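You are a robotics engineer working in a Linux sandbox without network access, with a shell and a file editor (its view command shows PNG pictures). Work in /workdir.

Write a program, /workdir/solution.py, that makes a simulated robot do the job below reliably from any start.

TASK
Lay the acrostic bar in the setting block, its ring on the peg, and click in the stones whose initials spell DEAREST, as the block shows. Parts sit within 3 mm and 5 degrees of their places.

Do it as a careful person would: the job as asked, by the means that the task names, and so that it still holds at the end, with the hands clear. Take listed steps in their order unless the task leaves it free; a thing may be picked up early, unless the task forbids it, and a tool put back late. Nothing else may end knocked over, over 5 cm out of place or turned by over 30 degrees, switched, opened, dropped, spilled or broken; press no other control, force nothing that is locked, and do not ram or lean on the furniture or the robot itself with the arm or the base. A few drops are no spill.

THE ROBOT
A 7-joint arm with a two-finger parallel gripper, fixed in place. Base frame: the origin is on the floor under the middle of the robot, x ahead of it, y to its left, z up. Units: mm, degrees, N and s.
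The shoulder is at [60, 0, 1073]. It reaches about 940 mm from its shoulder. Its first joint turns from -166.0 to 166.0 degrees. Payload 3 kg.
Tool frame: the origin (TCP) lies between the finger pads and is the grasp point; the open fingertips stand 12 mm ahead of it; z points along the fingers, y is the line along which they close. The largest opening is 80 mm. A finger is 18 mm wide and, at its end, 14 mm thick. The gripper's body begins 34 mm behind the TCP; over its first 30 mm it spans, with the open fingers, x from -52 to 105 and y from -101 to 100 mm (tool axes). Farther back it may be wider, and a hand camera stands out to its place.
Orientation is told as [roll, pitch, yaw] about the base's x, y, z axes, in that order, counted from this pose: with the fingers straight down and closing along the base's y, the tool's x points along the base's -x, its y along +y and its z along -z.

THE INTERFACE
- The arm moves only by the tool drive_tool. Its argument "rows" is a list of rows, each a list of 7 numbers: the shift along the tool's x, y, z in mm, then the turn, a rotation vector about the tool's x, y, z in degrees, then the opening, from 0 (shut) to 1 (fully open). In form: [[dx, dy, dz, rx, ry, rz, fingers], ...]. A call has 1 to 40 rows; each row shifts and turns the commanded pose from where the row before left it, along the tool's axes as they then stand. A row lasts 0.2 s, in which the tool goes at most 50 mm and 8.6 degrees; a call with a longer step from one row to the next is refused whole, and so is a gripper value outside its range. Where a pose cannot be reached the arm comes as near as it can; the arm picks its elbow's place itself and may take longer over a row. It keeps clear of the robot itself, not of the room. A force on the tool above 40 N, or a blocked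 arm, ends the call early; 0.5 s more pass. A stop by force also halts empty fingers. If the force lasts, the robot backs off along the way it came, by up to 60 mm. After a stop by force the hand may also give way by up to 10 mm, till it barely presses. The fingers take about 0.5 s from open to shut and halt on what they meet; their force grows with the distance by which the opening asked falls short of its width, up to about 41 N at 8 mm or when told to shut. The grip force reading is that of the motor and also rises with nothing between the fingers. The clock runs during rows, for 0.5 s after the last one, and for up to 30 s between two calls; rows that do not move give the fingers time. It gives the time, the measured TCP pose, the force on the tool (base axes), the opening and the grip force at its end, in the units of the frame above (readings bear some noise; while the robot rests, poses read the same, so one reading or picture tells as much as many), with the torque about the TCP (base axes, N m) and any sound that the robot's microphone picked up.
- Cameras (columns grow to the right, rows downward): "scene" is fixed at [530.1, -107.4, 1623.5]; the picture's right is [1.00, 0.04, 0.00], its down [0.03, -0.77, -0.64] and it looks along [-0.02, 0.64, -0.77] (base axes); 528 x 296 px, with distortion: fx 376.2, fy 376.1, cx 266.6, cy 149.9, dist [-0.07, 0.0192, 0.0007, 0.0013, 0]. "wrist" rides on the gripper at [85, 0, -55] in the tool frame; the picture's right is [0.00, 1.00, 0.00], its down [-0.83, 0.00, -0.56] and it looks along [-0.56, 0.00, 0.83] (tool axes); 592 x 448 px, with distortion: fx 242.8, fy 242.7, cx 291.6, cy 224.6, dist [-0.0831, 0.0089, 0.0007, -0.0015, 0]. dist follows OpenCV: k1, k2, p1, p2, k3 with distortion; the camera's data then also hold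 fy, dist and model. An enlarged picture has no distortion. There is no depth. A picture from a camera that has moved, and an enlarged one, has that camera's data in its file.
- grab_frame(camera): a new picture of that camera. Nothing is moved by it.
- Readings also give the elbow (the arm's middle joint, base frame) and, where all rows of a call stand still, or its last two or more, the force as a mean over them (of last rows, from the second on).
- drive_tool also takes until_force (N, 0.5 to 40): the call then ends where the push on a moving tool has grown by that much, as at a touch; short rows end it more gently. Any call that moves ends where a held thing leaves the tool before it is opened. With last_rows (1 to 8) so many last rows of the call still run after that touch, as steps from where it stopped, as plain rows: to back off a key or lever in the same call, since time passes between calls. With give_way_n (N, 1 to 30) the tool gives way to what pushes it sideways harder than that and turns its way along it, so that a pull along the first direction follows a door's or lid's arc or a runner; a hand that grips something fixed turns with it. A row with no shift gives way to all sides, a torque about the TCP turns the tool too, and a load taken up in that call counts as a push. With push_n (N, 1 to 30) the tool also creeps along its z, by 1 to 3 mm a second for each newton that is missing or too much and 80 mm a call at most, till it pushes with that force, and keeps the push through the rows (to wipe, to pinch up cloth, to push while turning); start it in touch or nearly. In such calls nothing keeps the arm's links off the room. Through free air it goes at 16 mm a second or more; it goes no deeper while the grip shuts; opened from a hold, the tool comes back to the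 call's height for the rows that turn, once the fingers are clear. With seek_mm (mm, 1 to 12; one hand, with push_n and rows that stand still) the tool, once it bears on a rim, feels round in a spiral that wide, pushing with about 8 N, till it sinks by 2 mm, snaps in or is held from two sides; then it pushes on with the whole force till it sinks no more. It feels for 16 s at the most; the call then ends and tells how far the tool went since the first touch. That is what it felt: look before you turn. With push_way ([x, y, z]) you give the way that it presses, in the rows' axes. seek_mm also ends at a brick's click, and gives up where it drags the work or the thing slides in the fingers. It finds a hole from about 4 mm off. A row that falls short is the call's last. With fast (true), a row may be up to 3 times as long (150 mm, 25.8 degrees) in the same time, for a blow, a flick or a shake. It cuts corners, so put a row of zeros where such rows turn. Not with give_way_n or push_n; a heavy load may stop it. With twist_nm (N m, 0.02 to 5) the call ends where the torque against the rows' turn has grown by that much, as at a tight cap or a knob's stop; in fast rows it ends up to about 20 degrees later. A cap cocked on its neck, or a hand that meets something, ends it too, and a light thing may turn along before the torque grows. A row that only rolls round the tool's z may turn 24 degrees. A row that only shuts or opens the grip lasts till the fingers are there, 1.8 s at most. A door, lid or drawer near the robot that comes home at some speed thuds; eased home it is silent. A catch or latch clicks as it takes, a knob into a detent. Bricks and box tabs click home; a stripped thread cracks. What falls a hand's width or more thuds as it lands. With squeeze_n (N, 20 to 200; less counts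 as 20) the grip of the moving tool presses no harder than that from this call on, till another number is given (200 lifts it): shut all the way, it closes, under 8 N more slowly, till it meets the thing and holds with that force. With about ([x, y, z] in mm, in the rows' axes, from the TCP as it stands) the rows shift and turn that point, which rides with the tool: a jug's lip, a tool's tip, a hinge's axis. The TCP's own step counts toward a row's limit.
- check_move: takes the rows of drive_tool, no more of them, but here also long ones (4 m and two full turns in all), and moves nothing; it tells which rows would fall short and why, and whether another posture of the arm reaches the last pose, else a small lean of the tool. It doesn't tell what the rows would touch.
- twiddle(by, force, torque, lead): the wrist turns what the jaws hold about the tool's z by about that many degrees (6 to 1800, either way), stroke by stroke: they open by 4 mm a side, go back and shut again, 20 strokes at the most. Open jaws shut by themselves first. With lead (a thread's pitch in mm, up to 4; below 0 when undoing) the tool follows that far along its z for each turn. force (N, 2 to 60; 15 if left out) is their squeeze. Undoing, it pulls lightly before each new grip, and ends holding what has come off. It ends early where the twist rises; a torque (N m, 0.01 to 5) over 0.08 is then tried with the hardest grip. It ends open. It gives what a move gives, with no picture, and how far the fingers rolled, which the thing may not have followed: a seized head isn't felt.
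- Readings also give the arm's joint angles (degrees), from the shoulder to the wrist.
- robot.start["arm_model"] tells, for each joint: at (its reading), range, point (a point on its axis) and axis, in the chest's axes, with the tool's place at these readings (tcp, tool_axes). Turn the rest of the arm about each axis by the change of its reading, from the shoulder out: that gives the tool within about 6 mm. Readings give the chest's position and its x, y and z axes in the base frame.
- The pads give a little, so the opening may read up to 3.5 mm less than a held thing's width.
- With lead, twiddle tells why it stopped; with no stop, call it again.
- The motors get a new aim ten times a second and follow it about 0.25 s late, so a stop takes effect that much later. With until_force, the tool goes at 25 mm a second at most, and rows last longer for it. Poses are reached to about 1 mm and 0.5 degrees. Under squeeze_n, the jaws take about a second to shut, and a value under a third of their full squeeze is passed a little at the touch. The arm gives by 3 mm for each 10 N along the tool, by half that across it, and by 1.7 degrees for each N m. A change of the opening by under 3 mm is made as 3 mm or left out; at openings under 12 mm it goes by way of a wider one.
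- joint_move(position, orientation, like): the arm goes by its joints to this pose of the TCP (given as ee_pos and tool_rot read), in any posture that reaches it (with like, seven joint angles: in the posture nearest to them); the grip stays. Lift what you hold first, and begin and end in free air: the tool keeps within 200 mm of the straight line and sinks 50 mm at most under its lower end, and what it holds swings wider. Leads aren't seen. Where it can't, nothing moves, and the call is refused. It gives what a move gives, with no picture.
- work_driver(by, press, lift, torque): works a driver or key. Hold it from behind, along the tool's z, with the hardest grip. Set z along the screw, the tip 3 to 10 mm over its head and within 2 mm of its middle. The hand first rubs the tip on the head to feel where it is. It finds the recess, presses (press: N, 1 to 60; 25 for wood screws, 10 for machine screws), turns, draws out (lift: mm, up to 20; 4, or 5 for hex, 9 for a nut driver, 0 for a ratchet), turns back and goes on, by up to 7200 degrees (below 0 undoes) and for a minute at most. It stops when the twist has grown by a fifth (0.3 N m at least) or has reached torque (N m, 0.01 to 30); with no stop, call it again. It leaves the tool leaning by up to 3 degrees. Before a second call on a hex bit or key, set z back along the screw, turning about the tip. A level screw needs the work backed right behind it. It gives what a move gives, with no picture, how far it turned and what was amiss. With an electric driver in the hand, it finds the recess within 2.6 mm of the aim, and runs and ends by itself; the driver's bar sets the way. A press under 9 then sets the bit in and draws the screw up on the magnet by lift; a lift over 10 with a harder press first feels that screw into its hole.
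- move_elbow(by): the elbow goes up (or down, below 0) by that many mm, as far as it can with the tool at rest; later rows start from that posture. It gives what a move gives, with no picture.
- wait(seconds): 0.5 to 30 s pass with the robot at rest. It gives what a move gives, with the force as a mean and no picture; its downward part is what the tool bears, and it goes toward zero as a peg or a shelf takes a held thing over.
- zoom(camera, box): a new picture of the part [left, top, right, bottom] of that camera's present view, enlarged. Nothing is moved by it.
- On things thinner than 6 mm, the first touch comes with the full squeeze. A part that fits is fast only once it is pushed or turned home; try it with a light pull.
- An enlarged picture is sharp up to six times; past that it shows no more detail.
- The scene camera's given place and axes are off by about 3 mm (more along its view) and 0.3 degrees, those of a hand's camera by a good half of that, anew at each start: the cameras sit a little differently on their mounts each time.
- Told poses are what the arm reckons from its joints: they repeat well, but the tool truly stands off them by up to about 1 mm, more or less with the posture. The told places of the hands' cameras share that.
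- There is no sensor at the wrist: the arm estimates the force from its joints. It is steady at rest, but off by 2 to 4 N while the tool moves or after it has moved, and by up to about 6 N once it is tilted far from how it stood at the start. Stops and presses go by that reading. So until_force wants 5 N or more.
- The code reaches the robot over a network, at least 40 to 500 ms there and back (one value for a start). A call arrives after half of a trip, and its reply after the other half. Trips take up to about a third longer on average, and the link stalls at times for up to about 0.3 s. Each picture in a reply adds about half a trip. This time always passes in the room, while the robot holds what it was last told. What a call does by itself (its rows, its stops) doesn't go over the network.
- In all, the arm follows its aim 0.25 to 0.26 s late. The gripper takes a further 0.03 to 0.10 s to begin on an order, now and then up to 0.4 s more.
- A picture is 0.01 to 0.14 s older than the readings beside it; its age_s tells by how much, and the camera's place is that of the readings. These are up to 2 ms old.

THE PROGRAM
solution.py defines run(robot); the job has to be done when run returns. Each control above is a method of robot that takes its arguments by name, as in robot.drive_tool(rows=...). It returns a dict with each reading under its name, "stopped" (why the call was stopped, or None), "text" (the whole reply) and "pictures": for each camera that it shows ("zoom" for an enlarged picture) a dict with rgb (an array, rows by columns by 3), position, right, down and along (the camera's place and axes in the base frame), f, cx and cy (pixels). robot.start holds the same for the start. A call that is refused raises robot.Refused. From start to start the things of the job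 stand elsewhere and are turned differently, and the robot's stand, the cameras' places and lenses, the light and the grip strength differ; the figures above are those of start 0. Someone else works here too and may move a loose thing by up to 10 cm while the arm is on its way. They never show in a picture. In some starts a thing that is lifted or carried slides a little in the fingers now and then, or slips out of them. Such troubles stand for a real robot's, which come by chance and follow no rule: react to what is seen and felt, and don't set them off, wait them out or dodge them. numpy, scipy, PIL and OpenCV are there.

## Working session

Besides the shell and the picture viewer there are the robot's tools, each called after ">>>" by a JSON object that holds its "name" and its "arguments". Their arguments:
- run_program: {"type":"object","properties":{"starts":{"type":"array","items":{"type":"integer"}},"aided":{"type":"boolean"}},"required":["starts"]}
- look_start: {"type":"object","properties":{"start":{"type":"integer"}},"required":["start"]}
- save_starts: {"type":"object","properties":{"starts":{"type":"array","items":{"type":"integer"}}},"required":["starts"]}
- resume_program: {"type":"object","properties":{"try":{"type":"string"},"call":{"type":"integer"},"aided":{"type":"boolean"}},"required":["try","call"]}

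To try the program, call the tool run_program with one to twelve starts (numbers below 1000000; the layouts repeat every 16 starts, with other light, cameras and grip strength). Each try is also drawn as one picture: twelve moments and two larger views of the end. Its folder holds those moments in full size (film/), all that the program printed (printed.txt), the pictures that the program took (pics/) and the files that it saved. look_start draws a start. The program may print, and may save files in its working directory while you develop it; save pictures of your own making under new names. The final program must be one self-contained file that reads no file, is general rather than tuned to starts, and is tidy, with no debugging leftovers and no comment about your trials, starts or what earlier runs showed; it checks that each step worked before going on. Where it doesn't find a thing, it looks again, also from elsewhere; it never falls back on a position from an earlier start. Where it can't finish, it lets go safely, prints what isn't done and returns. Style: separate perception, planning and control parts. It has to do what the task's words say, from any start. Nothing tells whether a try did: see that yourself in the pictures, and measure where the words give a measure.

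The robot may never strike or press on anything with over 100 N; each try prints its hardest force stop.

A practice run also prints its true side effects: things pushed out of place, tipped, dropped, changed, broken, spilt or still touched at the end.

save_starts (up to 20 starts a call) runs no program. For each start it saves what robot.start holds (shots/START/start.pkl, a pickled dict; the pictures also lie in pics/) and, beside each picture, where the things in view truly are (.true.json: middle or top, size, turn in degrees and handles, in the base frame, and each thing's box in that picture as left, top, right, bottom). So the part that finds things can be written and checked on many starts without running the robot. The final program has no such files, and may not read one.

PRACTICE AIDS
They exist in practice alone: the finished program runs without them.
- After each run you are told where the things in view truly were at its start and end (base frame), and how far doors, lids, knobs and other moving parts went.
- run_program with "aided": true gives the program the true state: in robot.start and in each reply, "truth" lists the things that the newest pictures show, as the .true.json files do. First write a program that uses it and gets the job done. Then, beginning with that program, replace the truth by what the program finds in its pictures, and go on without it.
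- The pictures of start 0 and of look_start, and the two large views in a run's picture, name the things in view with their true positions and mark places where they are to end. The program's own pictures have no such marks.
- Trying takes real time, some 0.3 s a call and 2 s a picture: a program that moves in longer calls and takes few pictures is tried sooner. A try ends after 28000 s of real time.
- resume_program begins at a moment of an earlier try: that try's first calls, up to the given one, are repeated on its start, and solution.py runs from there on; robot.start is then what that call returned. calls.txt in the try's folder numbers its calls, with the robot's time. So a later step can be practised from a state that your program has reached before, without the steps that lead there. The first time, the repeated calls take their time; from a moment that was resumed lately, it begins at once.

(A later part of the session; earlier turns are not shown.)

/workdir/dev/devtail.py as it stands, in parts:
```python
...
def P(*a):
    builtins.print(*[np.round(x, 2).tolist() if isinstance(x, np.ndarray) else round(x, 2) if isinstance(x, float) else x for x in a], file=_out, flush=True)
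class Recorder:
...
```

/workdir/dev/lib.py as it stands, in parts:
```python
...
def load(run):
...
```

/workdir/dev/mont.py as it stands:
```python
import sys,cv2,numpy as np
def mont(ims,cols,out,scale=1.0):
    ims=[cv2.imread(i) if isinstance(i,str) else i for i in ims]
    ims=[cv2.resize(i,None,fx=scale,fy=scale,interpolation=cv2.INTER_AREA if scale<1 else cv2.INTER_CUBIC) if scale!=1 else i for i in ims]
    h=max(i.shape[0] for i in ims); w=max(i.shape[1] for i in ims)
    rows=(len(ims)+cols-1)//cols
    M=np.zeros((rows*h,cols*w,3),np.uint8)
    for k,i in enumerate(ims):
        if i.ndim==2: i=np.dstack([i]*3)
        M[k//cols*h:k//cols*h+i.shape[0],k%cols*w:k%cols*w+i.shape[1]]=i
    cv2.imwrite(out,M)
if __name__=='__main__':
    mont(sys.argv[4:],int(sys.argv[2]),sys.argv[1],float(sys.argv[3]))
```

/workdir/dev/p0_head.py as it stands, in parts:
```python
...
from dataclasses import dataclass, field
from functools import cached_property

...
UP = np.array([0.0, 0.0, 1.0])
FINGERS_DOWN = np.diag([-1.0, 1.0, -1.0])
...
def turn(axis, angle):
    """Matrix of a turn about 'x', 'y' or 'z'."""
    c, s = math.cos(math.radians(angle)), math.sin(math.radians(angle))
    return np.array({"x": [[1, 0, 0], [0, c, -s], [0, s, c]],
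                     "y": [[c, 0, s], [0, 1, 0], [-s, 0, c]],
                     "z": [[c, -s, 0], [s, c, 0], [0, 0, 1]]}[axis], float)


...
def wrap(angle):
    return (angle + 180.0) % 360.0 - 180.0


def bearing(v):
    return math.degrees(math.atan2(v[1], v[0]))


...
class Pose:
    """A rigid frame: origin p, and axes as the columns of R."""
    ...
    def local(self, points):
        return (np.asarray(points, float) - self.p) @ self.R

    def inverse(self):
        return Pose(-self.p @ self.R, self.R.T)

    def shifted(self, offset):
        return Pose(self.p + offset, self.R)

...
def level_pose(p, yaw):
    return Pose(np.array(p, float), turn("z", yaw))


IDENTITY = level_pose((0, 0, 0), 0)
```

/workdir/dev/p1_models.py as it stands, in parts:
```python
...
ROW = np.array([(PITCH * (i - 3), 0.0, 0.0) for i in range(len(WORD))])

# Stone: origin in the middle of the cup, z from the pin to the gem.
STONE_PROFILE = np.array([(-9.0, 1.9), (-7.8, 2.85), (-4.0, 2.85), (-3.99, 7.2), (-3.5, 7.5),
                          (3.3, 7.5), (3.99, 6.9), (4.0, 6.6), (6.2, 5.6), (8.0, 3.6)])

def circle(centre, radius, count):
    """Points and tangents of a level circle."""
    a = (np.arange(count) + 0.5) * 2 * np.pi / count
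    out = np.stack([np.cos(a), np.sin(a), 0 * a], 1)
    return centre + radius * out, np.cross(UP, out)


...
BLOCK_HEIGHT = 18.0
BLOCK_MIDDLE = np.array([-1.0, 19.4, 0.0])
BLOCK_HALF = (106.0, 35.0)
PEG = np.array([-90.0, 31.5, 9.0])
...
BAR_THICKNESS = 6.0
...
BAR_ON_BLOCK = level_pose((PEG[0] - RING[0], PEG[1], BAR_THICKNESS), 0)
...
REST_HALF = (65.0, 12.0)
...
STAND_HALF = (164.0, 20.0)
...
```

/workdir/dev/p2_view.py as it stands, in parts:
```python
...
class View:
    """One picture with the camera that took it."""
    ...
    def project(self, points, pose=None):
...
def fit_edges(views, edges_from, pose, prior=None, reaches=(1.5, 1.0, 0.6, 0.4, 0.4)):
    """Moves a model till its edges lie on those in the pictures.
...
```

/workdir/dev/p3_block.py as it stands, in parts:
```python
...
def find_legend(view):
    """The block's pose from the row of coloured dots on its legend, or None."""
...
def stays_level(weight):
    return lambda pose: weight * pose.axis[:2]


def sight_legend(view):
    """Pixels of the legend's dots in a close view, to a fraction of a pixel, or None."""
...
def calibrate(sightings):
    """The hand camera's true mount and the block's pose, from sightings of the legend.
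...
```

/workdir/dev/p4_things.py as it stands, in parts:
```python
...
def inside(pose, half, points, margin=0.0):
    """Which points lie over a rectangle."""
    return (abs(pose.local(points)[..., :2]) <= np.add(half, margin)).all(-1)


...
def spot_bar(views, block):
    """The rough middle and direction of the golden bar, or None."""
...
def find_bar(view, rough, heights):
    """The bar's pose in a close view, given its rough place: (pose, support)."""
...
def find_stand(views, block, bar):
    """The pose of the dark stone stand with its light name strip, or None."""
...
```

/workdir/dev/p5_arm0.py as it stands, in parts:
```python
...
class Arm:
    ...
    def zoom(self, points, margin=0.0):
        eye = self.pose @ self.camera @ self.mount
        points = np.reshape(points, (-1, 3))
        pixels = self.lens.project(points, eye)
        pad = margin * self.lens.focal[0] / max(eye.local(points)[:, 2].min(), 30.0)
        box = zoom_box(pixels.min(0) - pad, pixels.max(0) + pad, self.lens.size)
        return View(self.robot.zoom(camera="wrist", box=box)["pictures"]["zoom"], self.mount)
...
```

View /workdir/start0/pics/000_scene.png

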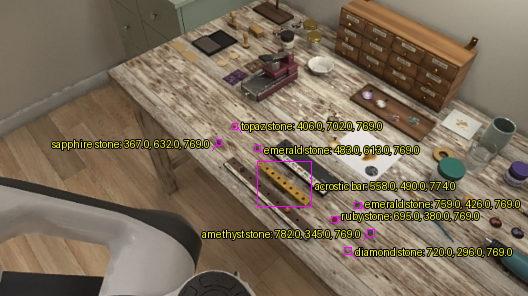

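```bash
cd /workdir/dev; python3 mont.py ../tmp/m.png 2 1.0 ../runs/006_start6/pics/004_zoom.png ../runs/006_start6/pics/021_zoom.png ../runs/006_start6/pics/027_zoom.png ../runs/006_start6/pics/033_zoom.png; cat ../runs/006_start6/out.txt | cut -c1-200 | head -70; python3 -c "
import cv2; print(cv2.imread('../runs/006_start6/pics/021_zoom.png').shape)"
```

```text
 #1 zoom
scene 0.5 0.65 (array([678. , 463.1, 775.8]), -44.83255168334513)
stretch 545.22 [647.12, 440.28, 942.11]
 #2 32  [647.3, 439.9, 942.3] [0.0, 33.9, -143.1] w 80.0 0.1 F [-1.9, 0.7, 1.3] t 7.5 
 #3 zoom
sight None
stretch 557.49 [646.86, 439.96, 832.11]
 #4 3  [647.7, 440.2, 832.1] [-0.1, 34.0, -143.3] w 80.0 0.1 F [-1.6, 0.2, 0.6] t 9.2 
 #5 zoom
sight (array([675.95, 463.34, 778.18]), -44.93, 0.2)
stretch 671.59 [692.5, 475.92, 824.8]
 #6 4  [691.7, 475.3, 824.9] [-0.2, 10.1, -143.0] w 80.0 0.0 F [-1.3, 0.7, 1.1] t 11.2 
 #7 zoom
sight (array([675.68, 462.89, 778.35]), -45.1, 0.4)
stretch 584.6 [605.76, 473.07, 861.08]
 #8 8  [605.6, 473.8, 861.6] [0.3, 25.1, 171.8] w 80.0 0.0 F [-1.7, 0.2, 0.6] t 14.1 
 #9 zoom
sight (array([676.56, 463.75, 777.45]), -45.08, 0.2)
stretch 686.6 [669.63, 473.25, 862.19]
 #10 7  [669.9, 473.1, 861.8] [-0.1, 15.0, 127.0] w 80.0 0.0 F [-1.5, -0.5, 0.9] t 16.6 
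 #11 zoom
sight (array([677.13, 463.39, 777.09]), -44.96, 0.4)
stretch 650.38 [672.99, 453.33, 869.16]
 #12 11  [673.2, 453.3, 868.9] [0.1, -8.0, 66.5] w 80.0 0.1 F [-0.4, 1.0, 0.4] t 19.9 
 #13 zoom
sight (array([677.34, 462.69, 777.78]), -44.69, 0.5)
stretch 645.87 [623.41, 470.24, 865.44]
 #14 11  [623.0, 471.1, 865.1] [-0.2, 0.0, -8.3] w 80.0 0.0 F [0.0, 0.5, -0.1] t 23.1 
 #15 zoom
sight (array([677.12, 462.05, 777.32]), -45.07, 0.5)
mount [1.13, -0.11, -0.49] [-0.06, -0.1, 0.3] [676.34, 462.66, 778.55] -45.27 0.16
stretch 577.97 [480.77, 593.05, 969.96]
 #16 32  [480.4, 591.4, 970.4] [0.2, 20.5, -134.6] w 80.0 0.1 F [-1.0, 0.6, 0.2] t 30.6 
 #17 zoom
stretch 626.45 [453.17, 564.95, 959.51]
 #18 25  [452.9, 565.0, 959.5] [0.2, 5.5, 44.2] w 80.0 0.0 F [-0.8, 0.7, 1.0] t 36.7 
 #19 zoom
stretch 574.44 [642.62, 429.64, 969.96]
 #20 25  [642.4, 430.6, 970.1] [-0.1, 20.3, -134.8] w 80.0 0.0 F [-2.0, 0.5, 0.7] t 42.8 
 #21 zoom
stretch 623.33 [615.02, 401.54, 959.51]
 #22 25  [616.0, 401.4, 959.6] [0.2, 5.0, 44.3] w 80.0 0.1 F [0.1, -0.1, 1.1] t 48.8 
 #23 zoom
stretch 646.56 [804.48, 266.23, 969.96]
 #24 25  [805.2, 266.8, 971.6] [0.4, 20.0, -134.8] w 80.0 0.1 F [-1.6, 1.1, 1.6] t 55.1 
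 #25 zoom
stretch 691.09 [776.88, 238.13, 959.51]
 #26 25  [776.2, 238.5, 959.1] [0.2, 5.1, 44.4] w 80.0 0.1 F [-0.8, -0.3, 0.5] t 61.2 
 #27 zoom
 #28 1  [776.4, 238.5, 959.4] [0.2, 5.0, 44.6] w 80.0 0.1 F [-0.9, -0.4, 0.6] t 62.4 
 #29 1  [775.9, 237.9, 959.7] [0.2, 5.0, 44.6] w 80.0 0.0 F [-1.0, -0.1, 0.4] t 63.4 
 #30 1  [775.8, 237.8, 959.2] [0.2, 5.1, 44.6] w 80.0 0.1 F [-1.1, -0.2, 0.4] t 64.4 
 #31 1  [775.8, 237.8, 959.3] [0.2, 5.0, 44.6] w 80.0 0.1 F [-1.0, -0.2, 0.4] t 65.3 
 #32 1  [775.8, 237.8, 959.3] [0.2, 5.0, 44.6] w 80.0 0.1 F [-1.0, -0.1, 0.4] t 66.3 
 #33 1  [775.8, 237.8, 959.3] [0.2, 5.0, 44.6] w 80.0 0.1 F [-1.0, -0.2, 0.4] t 67.2 
 #34 1  [775.8, 237.8, 959.3] [0.2, 5.0, 44.6] w 80.0 0.2 F [-1.1, -0.2, 0.4] t 68.2 
 #35 1  [775.8, 237.8, 959.3] [0.2, 5.0, 44.6] w 80.0 0.1 F [-1.1, -0.1, 0.4] t 69.1 
 #36 1  [775.8, 237.8, 959.3] [0.2, 5.0, 44.6] w 80.0 0.0 F [-1.1, -0.2, 0.5] t 70.0 
 #37 1  [775.8, 237.8, 959.3] [0.2, 5.0, 44.6] w 80.0 0.0 F [-1.1, -0.2, 0.4] t 71.0 
 #38 1  [775.8, 237.8, 959.3] [0.2, 5.0, 44.6] w 80.0 0.1 F [-1.1, -0.2, 0.5] t 71.9 
 #39 1  [775.8, 237.8, 959.3] [0.2, 5.0, 44.6] w 80.0 0.1 F [-1.1, -0.2, 0.4] t 72.8 
 #40 1  [775.8, 237.8, 959.3] [0.2, 5.0, 44.6] w 80.0 0.0 F [-1.2, -0.2, 0.4] t 73.8 
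 #41 1  [775.8, 237.8, 959.3] [0.2, 5.0, 44.6] w 80.0 0.2 F [-1.2, -0.1, 0.5] t 74.7 
 #42 1  [775.8, 237.8, 959.3] [0.2, 5.0, 44.6] w 80.0 0.0 F [-1.1, -0.2, 0.5] t 75.6 
 #43 1  [775.8, 237.8, 959.3] [0.2, 5.0, 44.6] w 80.0 0.0 F [-1.1, -0.2, 0.4] t 76.6 
(450, 592, 3)
```

View /workdir/tmp/m.png

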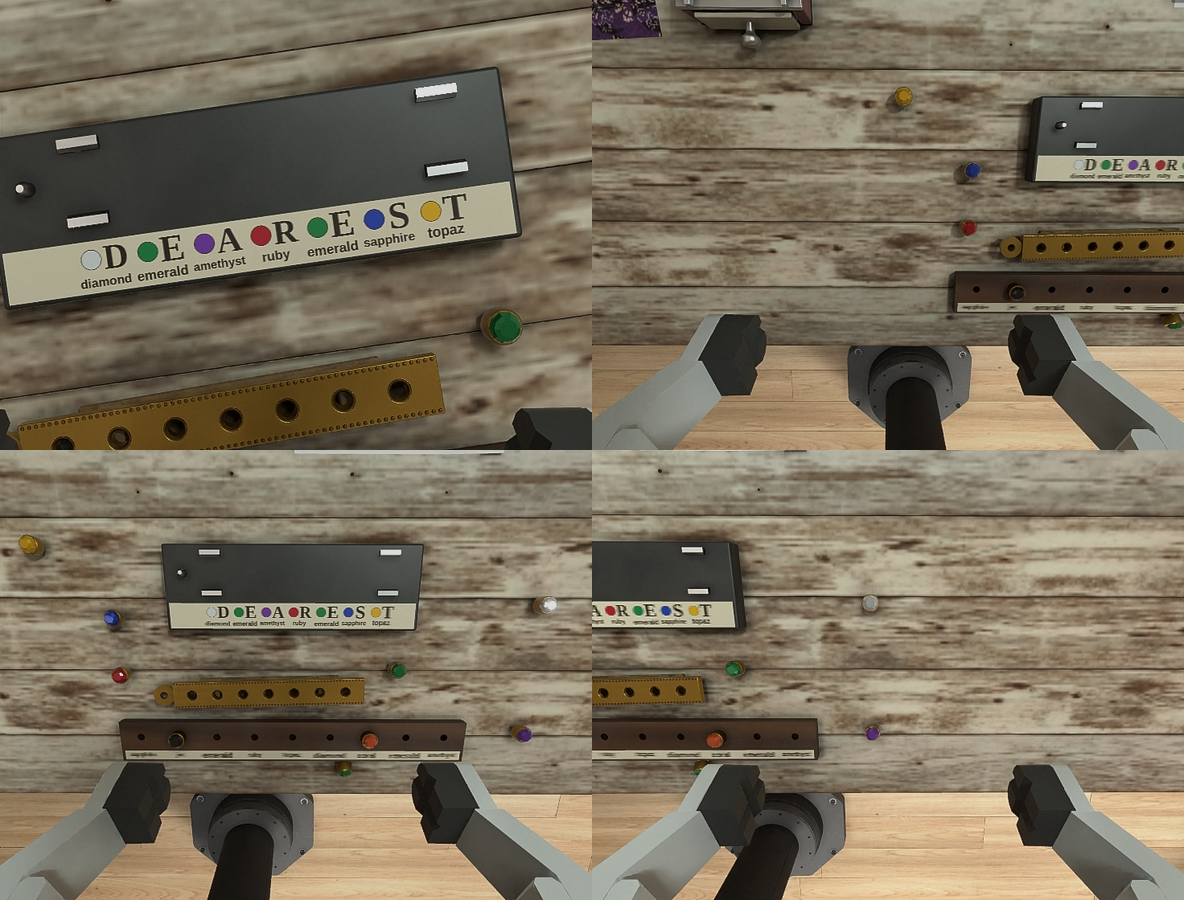

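```bash
cd /workdir; python3 - <<'E'
import pickle,glob,json,numpy as np
for s in list(range(16))+[1000,1001,999999]:
    d=pickle.load(open(f'shots/{s}/start.pkl','rb'))
    print(s,d['chest position'],d['ee_pos'],d['tool_rot'])
print(d.keys()); print(d['arm_model'])
E
cat dev/util.py | head -50
```

```text
0 [-0.1, 0.0, 1073.1] [485.0, -5.3, 1001.5] [0.0, 0.1, 0.0]
1 [0.1, 0.1, 1072.8] [401.3, 231.3, 1073.1] [0.0, 0.0, 0.1]
2 [0.0, -0.1, 1072.9] [505.3, 191.2, 1087.8] [0.0, 0.0, 0.0]
3 [-0.1, -0.1, 1073.0] [403.3, 388.2, 1041.9] [0.0, 0.0, 0.0]
4 [0.0, -0.1, 1073.0] [387.6, 135.4, 1090.1] [0.0, 0.0, 0.0]
5 [-0.0, -0.0, 1072.8] [374.1, 287.2, 1069.1] [0.0, 0.0, 0.1]
6 [0.1, -0.0, 1073.1] [367.6, 316.5, 1046.5] [0.0, 0.0, 0.0]
7 [0.1, 0.0, 1072.9] [379.4, 27.7, 1078.3] [0.0, 0.0, 0.0]
8 [0.1, -0.0, 1073.2] [433.0, 218.5, 1013.1] [0.0, 0.1, 0.0]
9 [-0.2, -0.1, 1073.1] [350.8, 334.3, 1083.3] [-0.1, 0.1, 0.0]
10 [0.1, 0.0, 1073.0] [434.4, 211.7, 1066.0] [0.0, 0.0, 0.0]
11 [-0.3, -0.1, 1072.9] [288.7, 353.4, 1017.8] [-0.1, 0.0, 0.2]
12 [0.0, -0.1, 1072.9] [459.7, 227.8, 1040.6] [-0.1, -0.1, 0.0]
13 [-0.1, -0.2, 1073.0] [449.4, 137.4, 1068.1] [0.0, -0.1, 0.1]
14 [0.1, -0.0, 1073.1] [531.0, 20.9, 1069.5] [0.0, 0.0, 0.0]
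15 [-0.0, -0.1, 1073.1] [388.5, 236.7, 1052.2] [0.0, 0.0, 0.0]
1000 [-0.1, 0.1, 1072.8] [381.5, 409.5, 1008.7] [0.0, 0.0, 0.0]
1001 [0.1, 0.1, 1072.9] [212.9, 347.3, 1072.1] [0.0, 0.0, 0.1]
999999 [0.1, 0.1, 1073.0] [469.6, 75.2, 1061.8] [0.0, 0.0, 0.0]
dict_keys(['stopped', 'text', 't', 'ee_pos', 'tool_rot', 'wrist_force', 'moment', 'width', 'grasp_force', 'joint angles', 'elbow', 'chest position', 'chest axes', 'pictures', 'arm_model'])
{'at': [8.97, -22.19, 1.33, 143.32, 0.59, 58.89, 9.88], 'range': [[-164.0, 164.0], [-99.0, 99.0], [-164.0, 164.0], [6.0, 174.0], [-164.0, 164.0], [-33.0, 179.0], [-209.0, 119.0]], 'point': [[60.0, 0.0, 0.0], [60.0, 0.0, 0.0], [-57.9, -18.6, 292.6], [17.2, -4.8, 323.7], [382.9, 59.9, 195.8], [382.9, 59.9, 195.8], [469.6, 75.0, 88.8]], 'axis': [[0.0, 0.0, 1.0], [-0.1559, 0.9878, 0.0], [-0.3731, -0.0589, 0.9259], [-0.1772, 0.9841, -0.0088], [0.8433, 0.1472, -0.517], [-0.1719, 0.9851, 0.0001], [-0.0003, 0.0, -1.0]], 'slides': [False, False, False, False, False, False, False], 'tcp': [469.5, 75.0, -11.2], 'tool_axes': [[-1.0, -0.0004, 0.0003], [-0.0004, 1.0, 0.0], [-0.0003, 0.0, -1.0]]}
import numpy as np, cv2, pickle, math
from scipy.spatial.transform import Rotation as Rot
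from scipy.optimize import least_squares
from mont import mont
R0=np.diag([-1.,1.,-1.])
def rot_of(rpy): return Rot.from_euler('xyz',rpy,degrees=True).as_matrix()@R0
def Rz(a): return Rot.from_euler('z',a,degrees=True).as_matrix()
def proj(c,X):
    v=np.asarray(X,float)-c['position']; z=v@c['along']
    x=(v@c['right'])/z; y=(v@c['down'])/z
    if 'dist' in c:
        k1,k2,p1,p2,k3=c['dist']; r=x*x+y*y; g=1+k1*r+k2*r*r+k3*r**3
        x,y=x*g+2*p1*x*y+p2*(r+2*x*x), y*g+p1*(r+2*y*y)+2*p2*x*y
    return np.stack([c['f']*x+c['cx'],c.get('fy',c['f'])*y+c['cy']],-1)
def ray(c,uv):
    uv=np.asarray(uv,float); x=(uv[...,0]-c['cx'])/c['f']; y=(uv[...,1]-c['cy'])/c['f']
    return x[...,None]*c['right']+y[...,None]*c['down']+c['along']
def onplane(c,uv,z):
    d=ray(c,uv); return c['position']+d*((z-c['position'][2])/d[...,2])[...,None]
def ortho(c,o,yaw,z,xr,yr,s):
    xs=np.arange(xr[0],xr[1],1/s); ys=np.arange(yr[1],yr[0],-1/s)
    X,Y=np.meshgrid(xs,ys); R=Rz(yaw)
    Pt=np.stack([X,Y,0*X],-1)@R.T+[o[0],o[1],z]
    uv=proj(c,Pt).astype(np.float32)
    return cv2.remap(c['rgb'],uv[...,0],uv[...,1],cv2.INTER_LINEAR)
def grid(im,xr,yr,s,st=10):
    im=im.copy()
    for x in range(int(math.ceil(xr[0]/st))*st,int(xr[1]),st):
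        u=int(round((x-xr[0])*s)); cv2.line(im,(u,0),(u,8),(0,255,255),1); cv2.putText(im,str(x),(u-10,20),0,0.35,(0,255,255),1)
    for y in range(int(math.ceil(yr[0]/st))*st,int(yr[1]),st):
        u=int(round((yr[1]-y)*s)); cv2.line(im,(0,u),(8,u),(0,255,255),1); cv2.putText(im,str(y),(10,u+4),0,0.35,(0,255,255),1)
    return im
def cam(c,x):
    A=np.stack([c['right'],c['down'],c['along']],1); A2=A@Rot.from_rotvec(x[3:6],degrees=True).as_matrix()
    d=dict(c); d['position']=c['position']+A@x[:3]; d['right'],d['down'],d['along']=A2.T; return d
```

```bash
cd /workdir/dev; mv p5_arm0.py old_arm0.py; cat > p5_plan.py <<'E'

# ======================================================================
# Planning: reach, room for the hand, routes
# ======================================================================

SHOULDER = np.array([60.0, 0.0, 1073.0])
FULL_STRETCH = 711.0        # the wrist is kept this near to the shoulder
HEADINGS = (-102.0, 190.0)  # what the last joint allows, counted from the arm's direction
TRAVEL_HEIGHT = 42.0        # over the table, for the lowest point of hand and load
FINGERTIP = (9.0, 12.0)     # a fingertip's corner along the tool's x and z


def tool_axes(heading, tilt, roll=0.0):
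    """Tool axes; a positive tilt leans the hand toward heading and raises the camera."""
    return turn("z", heading) @ turn("y", tilt) @ turn("x", roll) @ FINGERS_DOWN


def outward(p):
    return bearing(p - SHOULDER)


def tool_angles(pose):
    """Heading, tilt and roll, the heading wound as the last joint has to take it."""
    roll, tilt, heading = Rotation.from_matrix(pose.R @ FINGERS_DOWN).as_euler("xyz", degrees=True)
    middle = outward(pose.p) + np.mean(HEADINGS)
    return np.array([middle + wrap(heading - middle), tilt, roll])


def stretch(pose):
    """How far the wrist is from the shoulder."""
    x, y, z = pose.local(SHOULDER)
    return math.hypot(math.hypot(x, y) - 88.0, z + 207.0)


def strain(pose):
    """The cost of holding a pose: 0 if easy, infinite if the arm cannot."""
    reach = stretch(pose)
    if reach > FULL_STRETCH or not HEADINGS[0] <= tool_angles(pose)[0] - outward(pose.p) <= HEADINGS[1]:
        return math.inf
    return 0.08 * max(reach - 690.0, 0.0)


def within_reach(pose):
    """The pose, drawn level toward the robot as far as needed."""
    while stretch(pose) > FULL_STRETCH + 1 and np.hypot(*pose.p[:2]) > 300:
        pose = pose.shifted(-2.0 * turn("z", outward(pose.p))[:, 0])
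    return pose


def glide(start, goal, step=40.0, swing=8.0):
    """Poses from start (left out) to goal, at most step and swing apart."""
    first, last = tool_angles(start), tool_angles(goal)
    count = math.ceil(max(np.linalg.norm(goal.p - start.p) / step, abs(last - first).sum() / swing, 1))
    return [Pose(start.p + t * (goal.p - start.p), tool_axes(*(first + t * (last - first))))
            for t in np.arange(1, count + 1) / count]


def grid(*spans):
    """Points of a box; each span is (low, high, count)."""
    return np.array(list(itertools.product(*(np.linspace(*span) for span in spans))))


@lru_cache(maxsize=None)
def hand_points(opening):
    """Points on the fingers, the gripper's body and the camera (tool frame)."""
    inner, (half, tip) = opening / 2, FINGERTIP
    finger = np.concatenate([grid((-half, half, 7), (inner, inner + 14 + 0.36 * back, 5), (tip - back, tip, 1))
                             for back in (0, 2, 4, 7, 10, 14, 19, 25, 32)])
    return np.concatenate([finger, finger * (1, -1, 1), grid((-52, 35, 8), (-101, 101, 21), (-31, -31, 1)),
                           grid((45, 105, 7), (-24, 24, 5), (-31, -31, 1))])


BAR_POINTS = grid((-105, 86, 20), (-12, 12, 3), (-BAR_THICKNESS, 0, 2))
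STONE_POINTS = np.concatenate([circle(z * UP, radius, 12)[0] for z, radius in STONE_PROFILE])
NO_POINTS = np.zeros((0, 3))


@dataclass
class Prism:
    """Something that stands on the table: a rounded rectangle whose top is at pose."""
    pose: Pose
    half: tuple
    radius: float = 0.0

    def beside(self, points):
        """Level distance of points from the outline, below 0 inside."""
        over = abs(self.pose.local(points)[..., :2]) - self.half
        return np.linalg.norm(np.maximum(over, 0), axis=-1) + np.minimum(over.max(-1), 0) - self.radius


def room(points, prisms):
    """How far the points could move sideways before they meet something."""
    gaps = [prism.beside(points[points[:, 2] < prism.pose.p[2] + 0.6]) for prism in prisms]
    return float(np.concatenate(gaps).min(initial=50.0))


def raised(pose, points, prisms, floor):
    """The pose, lifted till its points (tool frame) pass over floor and all prisms."""
    placed = pose(points)
    lift = floor - placed[:, 2].min()
    for prism in prisms:
        near = placed[prism.beside(placed) < 20.0]
        lift = max(lift, prism.pose.p[2] + 8.0 - near[:, 2].min(initial=np.inf))
    return pose.shifted(max(lift, 0.0) * UP)


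def route(start, goal, points, bench):
    """Poses that lead straight up from start and across to a safe height over goal."""
    prisms, floor = bench.prisms(), bench.table + TRAVEL_HEIGHT
    first, last = (raised(pose, points, prisms, floor) for pose in (start, goal))
    across = [within_reach(raised(pose, points, prisms, floor)) for pose in glide(first, last, 35.0, 7.0)]
    poses = glide(start, first, 12.0) + [first] if first.p[2] > start.p[2] + 0.5 else []
    for a, b in zip([first] + across, across):
        poses += glide(a, b, 48.0)
    return poses


@dataclass(eq=False)
class Stone:
    """What is known of a stone that is not yet set."""
    pose: Pose
    kind: str = None
    studied: bool = False
    failures: int = 0


@dataclass
class Bench:
    """What is known of the bench."""
    block: Pose
    bar: Pose = None
    rest: Pose = None
    stand: Pose = None
    stones: list = field(default_factory=list)
    filled: set = field(default_factory=set)

    @property
    def table(self):
        return self.block.p[2] - BLOCK_HEIGHT

    def seat(self, slot):
        """Where the middle of a stone's cup is once it has clicked in."""
        return self.bar(ROW[slot] + CUP_HALF * UP)

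    def fixtures(self):
        """The block, the bar's rest and the stand, as far as they have been found."""
        parts = ((self.block.shifted(self.block.R @ BLOCK_MIDDLE), BLOCK_HALF),
                 (self.rest, REST_HALF), (self.stand, STAND_HALF))
        return [Prism(pose, half) for pose, half in parts if pose]

    def prisms(self, without=None):
        """Everything that the hand has to keep off. The unexplored back counts as piled up."""
        def on_block(x, y, z):
            return level_pose(self.block((x, y, z)), self.block.yaw)

        prisms = self.fixtures() + [Prism(on_block(0, 0, -BLOCK_HEIGHT), (2000, 2000)),
                                    Prism(on_block(*PEG), (0, 0), 3.0),
                                    Prism(on_block(0, 590, 30 - BLOCK_HEIGHT), (2000, 500)),
                                    Prism(on_block(0, 660, 120 - BLOCK_HEIGHT), (2000, 500))]
        if self.bar and without is not self.bar:
            pieces = [self.bar((x, 0, 0)) for x in np.linspace(-93, 74, 8)]
            prisms += [Prism(level_pose(p, self.bar.yaw), (12, 12)) for p in pieces]
        prisms += [Prism(level_pose(self.seat(slot) + 8 * UP, 0), (0, 0), 7.5) for slot in self.filled]
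        return prisms + [Prism(level_pose(stone.pose.p + 11 * UP, 0), (0, 0), 11.0)
                         for stone in self.stones if stone is not without]
E
cat > p7_arm.py <<'E'

# ======================================================================
# Control: the arm
# ======================================================================

def zoom_box(low, high, size):
    """A box of the picture's shape around the pixels low to high, at most six times enlarged."""
    half = size / 2 * np.clip(((high - low) / size).max(), 1 / 6, 1)
    middle = np.clip((low + high) / 2, half, size - half)
    return [int(round(v)) for v in (*(middle - half), *(middle + half))]


class Arm:
    """The arm, its gripper and its hand camera."""

    def __init__(self, robot):
        self.robot = robot
        self._read(robot.start)
        self.opening = min(self.width, 80.0)
        self.lens = View(robot.start["pictures"]["wrist"])
        self.camera = self.pose.inverse() @ self.lens.told
        self.mount = IDENTITY

    def _read(self, reply):
        roll, tilt, heading = reply["tool_rot"]
        self.pose = Pose(np.array(reply["ee_pos"], float), tool_axes(heading, tilt, roll))
        self.width = reply["width"]
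        self.force = np.array(reply["wrist_force"], float)
        self.text = reply["text"]

    def follow(self, poses, **options):
        """Drives through the poses, one row each. Returns why it stopped, or None."""
        steps = [a.inverse() @ b for a, b in zip([self.pose] + poses, poses)]
        rows = [[*step.p.tolist(), *Rotation.from_matrix(step.R).as_rotvec(degrees=True).tolist(),
                 self.opening / 80.0] for step in steps]
        for first in range(0, len(rows), 40):
            reply = self.robot.drive_tool(rows=rows[first:first + 40], **options)
            self._read(reply)
            if reply["stopped"]:
                return reply["stopped"]
        return None

    def slide(self, goal, step=5.0, **options):
        """Goes straight to goal by step per row."""
        return self.follow(glide(self.pose, goal, step), **options)

    def grip(self, opening, **options):
        self.opening = opening
        self.follow([self.pose] * 2, **options)

    def look(self, points, margin):
        """An enlarged picture of these points and margin around them."""
        eye = self.pose @ self.camera @ self.mount
        points = np.reshape(points, (-1, 3))
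        pixels = self.lens.project(points, eye)
        pad = margin * self.lens.focal[0] / max(eye.local(points)[:, 2].min(), 30.0)
        box = zoom_box(pixels.min(0) - pad, pixels.max(0) + pad, self.lens.size)
        return View(self.robot.zoom(camera="wrist", box=box)["pictures"]["zoom"], self.mount)
E
python3 - <<'E'
import re
s=open('p0_head.py').read()
s=s.replace("from functools import cached_property","from functools import cached_property, lru_cache")
open('p0_head.py','w').write(s)
s=open('p1_models.py').read()
s=s.replace("# Stone: origin in the middle of the cup, z from the pin to the gem.\n","# Stone: origin in the middle of the cup, z from the pin to the gem.\nCUP_HALF = 4.0\n")
open('p1_models.py','w').write(s)
E
cat > e2.py <<'E'

def view_pose(camera, target, distance, heading, tilt, dip=0.0):
    R = tool_axes(heading, tilt)
    sight = R @ turn("y", -dip) @ camera.axis
    return Pose(target - distance * sight - R @ camera.p, R)
def tr(robot,name,near=None):
    T=[t for t in robot.truth if name in t['name']]
    if near is not None: T.sort(key=lambda t:np.linalg.norm(np.array(t['centre'])-near))
    return T[0] if T else None
def run(robot):
    robot = Recorder(robot); arm = Arm(robot)
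    scene = View(robot.start['pictures']['scene'])
    T0=robot.start['truth']
    for cx,cy in ((.5,.65),(.35,.65),(.65,.65),(.5,.45)):
        c=scene.size*(cx,cy); v=View(robot.zoom(camera='scene',box=zoom_box(c-scene.size/6,c+scene.size/6,scene.size))['pictures']['zoom'])
        block=find_legend(v)
        if block is not None: break
    bench=Bench(block); out=outward(block.p); S=[]
    def go(g,load=NO_POINTS): return arm.follow(route(arm.pose,g,np.concatenate([hand_points(arm.opening),load]),bench))
    for k,(h,t,d,dip) in enumerate(((180,34,220,0),(180,34,150,0),(180,10,150,15),(135,25,170,-15),(90,15,170,0),(30,-8,170,-5),(-45,0,200,10))):
        go(within_reach(view_pose(arm.camera,bench.block.p,d,out+h,t,dip)))
        v=arm.look(bench.block(ROW[1:]),12 if k else 40); s=sight_legend(v)
        P('sight',None if s is None else (np.round(s[0].p,2),round(s[0].yaw,2),round(s[0].lean,1)))
        if s: S.append((v,*s)); bench.block=level_pose(s[0].p,s[0].yaw)
    arm.mount,bench.block,e=calibrate(S); block=bench.block; P('mount',arm.mount.p,block.p,block.yaw,e)
    V=[]
    for x in (-255,-85,85,255):
        go(within_reach(view_pose(arm.camera,block((x,-60,-18)),330,block.yaw+90,0,8)))
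        for y in (-140,10): V.append(arm.look(block([(x+i*115,y+j*90,-10) for i in (-1,1) for j in (-1,1)]),0))
    rough=spot_bar(V,block); P('rough',rough.p,rough.yaw,tr(robot,'bar'))
    bench.stand=find_stand(V,block,rough)
    yaw=block.yaw+wrap(2*(rough.yaw-block.yaw))/2
    go(view_pose(arm.camera,rough.p,190,yaw+90,-5,10)); v=arm.look(rough([(-100,0,0),(100,0,0)]),25)
    bar,sup=find_bar(v,rough,[bench.table+17]); P('bar',bar((-9,0,-3)),bar.yaw,bar.lean,sup,tr(robot,'bar'))
    bench.bar=bar
    held=Pose(np.array([-15,0,7.2]),FINGERS_DOWN).inverse()
    g=level_pose(bar.p,bar.yaw)@held.inverse()
    arm.opening=38.0; go(g)
    v=arm.look(bar([(-100,0,0),(40,0,0)]),15); b2,sup=fit_edges([v],bar_edges,bar,stays_level(8.0)); P('bar hover',b2((-9,0,-3)),b2.yaw,b2.lean,sup)
    g=level_pose(b2.p,b2.yaw)@held.inverse()
    arm.slide(g.shifted(12*UP),8); arm.slide(g,3,until_force=8); P('goal',g.p)
    arm.grip(0.0)
    v=arm.look(bar([(-100,0,0),(0,0,0)]),15)
    arm.slide(arm.pose.shifted(30*UP),8)
    v=arm.look((arm.pose@held)([(-100,0,0),(0,0,0)]),15); b3,sup=fit_edges([v],bar_edges,arm.pose@held); h2=arm.pose.inverse()@b3
    P('held',h2.p,held.p,Rotation.from_matrix(h2.R@held.R.T).as_rotvec(degrees=True),sup,b3((-9,0,-3)),tr(robot,'bar'))
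    bench.bar=None
    for roll in range(0,20):
        tgt=block@BAR_ON_BLOCK@Pose(np.zeros(3),turn('x',roll)); g=tgt@h2.inverse()
        low=g(np.concatenate([hand_points(30.0),h2(BAR_POINTS)]))[:,2].min(); g=g.shifted((block.p[2]-low)*UP)
        if strain(g)<1.5: break
    P('roll',roll,stretch(g),g.p)
    go(g,h2(BAR_POINTS)); arm.slide(g.shifted(13*UP),5)
    v=arm.look((arm.pose@held)([(-100,0,0),(0,0,0)]),25)
    arm.slide(g.shifted(8*UP),3); arm.slide(g.shifted(-1*UP),2,until_force=6)
    v=arm.look((arm.pose@held)([(-100,0,0),(0,0,0)]),25); P(tr(robot,'bar'))
    arm.grip(30.0); arm.slide(arm.pose.shifted(30*UP),8)
    go(view_pose(arm.camera,block(BAR_ON_BLOCK.p),170,block.yaw+90,0,0)); v=arm.look(block([(-100,31,6),(100,31,6)]),15)
    b4,sup=fit_edges([v],bar_edges,block@BAR_ON_BLOCK); r=block.inverse()@b4; P('laid',r.p,r.yaw,r.lean,sup,tr(robot,'bar'))
    pickle.dump((arm.mount.p,arm.mount.R,block.p,block.R,b4.p,b4.R),open('state.pkl','wb'))
E
./build.sh p0_head.py p1_models.py p2_view.py p3_block.py p4_things.py p5_plan.py p7_arm.py devtail.py e2.py
```

```text
(no output)
```

>>> {"name": "run_program", "arguments": {"starts": [0], "aided": true}}

```text
start 0: the program ran to its end; ended at 73 s after 47 calls; force stops 0; side effects: none; picture: runs/007_start0/film.png
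truly, at the start (base frame, mm): acrostic bar middle [558.0, 490.0, 774.0], turned -44.0 degrees; sapphire stone middle [367.0, 632.0, 769.0], turned 108.0 degrees; emerald stone middle [483.0, 613.0, 769.0], turned 119.0 degrees; ruby stone middle [695.0, 380.0, 769.0], turned 138.0 degrees; topaz stone middle [406.0, 702.0, 769.0], turned 84.0 degrees; diamond stone middle [720.0, 296.0, 769.0], turned 155.0 degrees; emerald stone middle [759.0, 426.0, 769.0], turned 170.0 degrees; amethyst stone middle [782.0, 345.0, 769.0], turned 49.0 degrees
truly, at the end (base frame, mm): acrostic bar middle [626.0, 559.0, 781.0], turned -45.0 degrees; emerald stone middle [483.0, 613.0, 769.0], turned 119.0 degrees; ruby stone middle [695.0, 380.0, 769.0], turned 138.0 degrees; diamond stone middle [720.0, 296.0, 769.0], turned 155.0 degrees; emerald stone middle [759.0, 426.0, 769.0], turned 170.0 degrees; amethyst stone middle [782.0, 345.0, 769.0], turned 49.0 degrees; setting block middle [619.0, 548.0, 773.0], turned -45.0 degrees; bar rest middle [565.0, 483.0, 765.0], turned -44.0 degrees; ochre-inked charm middle [717.0, 642.0, 764.0], turned -7.0 degrees; stone stand middle [518.0, 448.0, 765.0], turned -45.0 degrees; coral stone middle [573.0, 400.0, 774.0], turned -45.0 degrees; jet stone middle [445.0, 528.0, 774.0], turned -45.0 degrees; navy backing disc middle [815.0, 546.0, 760.0], turned -45.0 degrees; ink-stained scrap paper middle [804.0, 614.0, 760.0], its own corners [[694.0, 621.0, 760.0], [811.0, 503.0, 763.0], [915.0, 606.0, 760.0], [798.0, 724.0, 763.0]], 100% lying open; flat glue brush middle [950.0, 405.0, 764.0], turned 118.0 degrees; red backing disc middle [918.0, 762.0, 764.0], turned -25.0 degrees
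truly, parts that move: punch drawer slides from 0 (shut) to 135 (open) mm: 0 at the start, 0 to 0 on the way, 0 at the end; punch lever turns from -18 (shut) to 8 (open) degrees: -18 at the start, -18 to -18 on the way, -18 at the end
```

```bash
cd /workdir/runs/007_start0; cut -c1-330 out.txt | grep -v ' zoom$' | tail -32; ls pics | grep png | tr '\n' ' '; cd pics; python3 ../../../dev/mont.py /workdir/tmp/m.png 3 0.8 $(ls *.png | tail -7)
```

```text
 #10 8  [598.1, 541.1, 861.9] [0.3, 15.2, 134.7] w 80.0 0.0 F [-1.5, 0.5, 0.1] t 19.9 
sight (array([605.59, 533.42, 776.52]), -45.17, 0.1)
 #12 12  [603.1, 522.5, 869.4] [-0.1, -8.2, 74.6] w 80.0 0.1 F [-1.2, -0.1, -0.2] t 23.7 
sight (array([606.06, 534.28, 776.92]), -45.07, 0.4)
 #14 12  [551.1, 534.1, 864.4] [-0.4, 0.0, -0.4] w 80.0 0.1 F [-1.0, 0.1, -1.2] t 27.5 
sight (array([607.24, 532.96, 776.65]), -45.23, 0.3)
mount [0.41, 0.63, -2.23] [605.81, 533.14, 778.86] -45.08 0.1
 #16 9  [286.3, 573.2, 951.1] [0.2, -0.3, 45.1] w 80.0 0.1 F [-1.7, -1.1, -0.2] t 30.8 
 #19 5  [406.2, 454.9, 950.0] [0.2, 0.1, 45.2] w 80.0 0.1 F [-1.8, -0.6, 0.6] t 33.7 
 #22 5  [525.7, 333.0, 950.1] [0.1, 0.1, 44.8] w 80.0 0.1 F [-1.5, -0.2, 0.7] t 36.6 
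 #25 5  [646.5, 213.8, 950.2] [0.2, 0.1, 44.8] w 80.0 0.0 F [-1.4, 1.4, 2.0] t 39.7 
rough [557.81, 485.14, 776.86] 135.0 {'name': 'acrostic bar', 'centre': [558.0, 490.0, 774.0], 'size': [190.0, 24.0, 6.0], 'yaw': -44.0, 'tilt': 0, 'foot_top_z': [771.0, 777.0]}
 #28 9  [520.6, 446.4, 852.2] [-0.5, -5.1, 44.8] w 80.0 0.0 F [-0.5, -1.0, 0.3] t 45.6 
bar [559.09, 489.25, 774.13] -43.92 0.42 0.77 {'name': 'acrostic bar', 'centre': [558.0, 490.0, 774.0], 'size': [190.0, 24.0, 6.0], 'yaw': -44.0, 'tilt': 0, 'foot_top_z': [771.0, 777.0]}
 #30 14  [554.0, 493.6, 814.6] [0.2, 0.0, -43.8] w 38.4 0.1 F [-1.2, -0.9, -0.1] t 50.0 
bar hover [558.85, 489.33, 774.4] -44.11 1.1 0.73
 #32 3  [554.4, 493.7, 796.4] [-0.2, 0.2, -44.1] w 38.4 0.0 F [-0.5, -1.6, 0.7] t 51.9 
 #33 4 {'until_force': 8} [554.9, 493.1, 784.7] [0.2, -0.2, -44.1] w 38.4 0.1 F [0.2, -0.3, -0.2] t 53.7 
goal [554.53, 493.46, 784.53]
 #34 2  [555.0, 493.1, 784.8] [0.2, -0.2, -44.1] w 23.2 41.1 F [0.0, 0.1, -0.2] t 55.4 
 #36 4  [554.9, 493.2, 814.5] [0.2, -0.2, -44.1] w 23.2 41.3 F [-0.8, -0.4, -0.6] t 57.6 
held [-14.43, -0.05, 7.68] [-15.0, 0.0, 7.2] [0.29, 0.55, 0.03] 0.66 [558.79, 489.4, 803.93] {'name': 'acrostic bar', 'centre': [559.0, 490.0, 803.0], 'size': [190.0, 24.0, 6.0], 'yaw': -44.0, 'tilt': 0, 'foot_top_z': [800.0, 806.0]}
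roll 1 705.73 [621.31, 562.02, 792.61]
 #38 5  [621.5, 562.2, 816.5] [0.8, -0.6, -45.0] w 23.2 41.3 F [-1.6, 0.7, 0.3] t 60.1 
 #39 3  [621.2, 562.0, 805.7] [1.5, -0.6, -44.9] w 23.2 41.1 F [0.1, -0.7, -1.0] t 61.6 
 #41 2  [621.0, 561.8, 800.1] [1.5, -0.6, -45.5] w 23.2 41.1 F [-1.6, -0.6, -0.4] t 63.4 
 #42 5 {'until_force': 6} [621.8, 561.5, 791.9] [1.2, -0.4, -45.0] w 23.2 41.2 F [-0.9, -1.4, -0.7] t 65.2 
{'name': 'acrostic bar', 'centre': [626.0, 559.0, 781.0], 'size': [190.0, 24.0, 6.0], 'yaw': -45.0, 'tilt': 1, 'foot_top_z': [778.0, 784.0]}
 #44 2  [621.7, 561.7, 792.0] [1.2, -0.4, -45.0] w 30.4 0.1 F [-0.8, -1.8, -0.1] t 67.1 
 #45 4  [621.5, 561.9, 821.8] [1.3, -0.4, -45.0] w 30.4 0.0 F [-0.9, -0.4, -1.1] t 68.8 
 #46 14  [624.6, 544.8, 870.3] [-0.1, 0.3, 45.1] w 30.4 0.1 F [-1.8, 0.5, 1.6] t 72.5 
laid [5.37, 31.97, 5.43] 0.14 0.2 0.77 {'name': 'acrostic bar', 'centre': [626.0, 559.0, 781.0], 'size': [190.0, 24.0, 6.0], 'yaw': -45.0, 'tilt': 0, 'foot_top_z': [778.0, 784.0]}
000_scene.png 000_wrist.png 001_zoom.png 004_zoom.png 006_zoom.png 008_zoom.png 011_zoom.png 013_zoom.png 016_zoom.png 018_zoom.png 021_zoom.png 022_zoom.png 024_zoom.png 025_zoom.png 028_zoom.png 029_zoom.png 031_zoom.png 032_zoom.png 035_zoom.png 037_zoom.png 042_zoom.png 045_zoom.png 048_zoom.png 052_zoom.png 057_zoom.png 
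```

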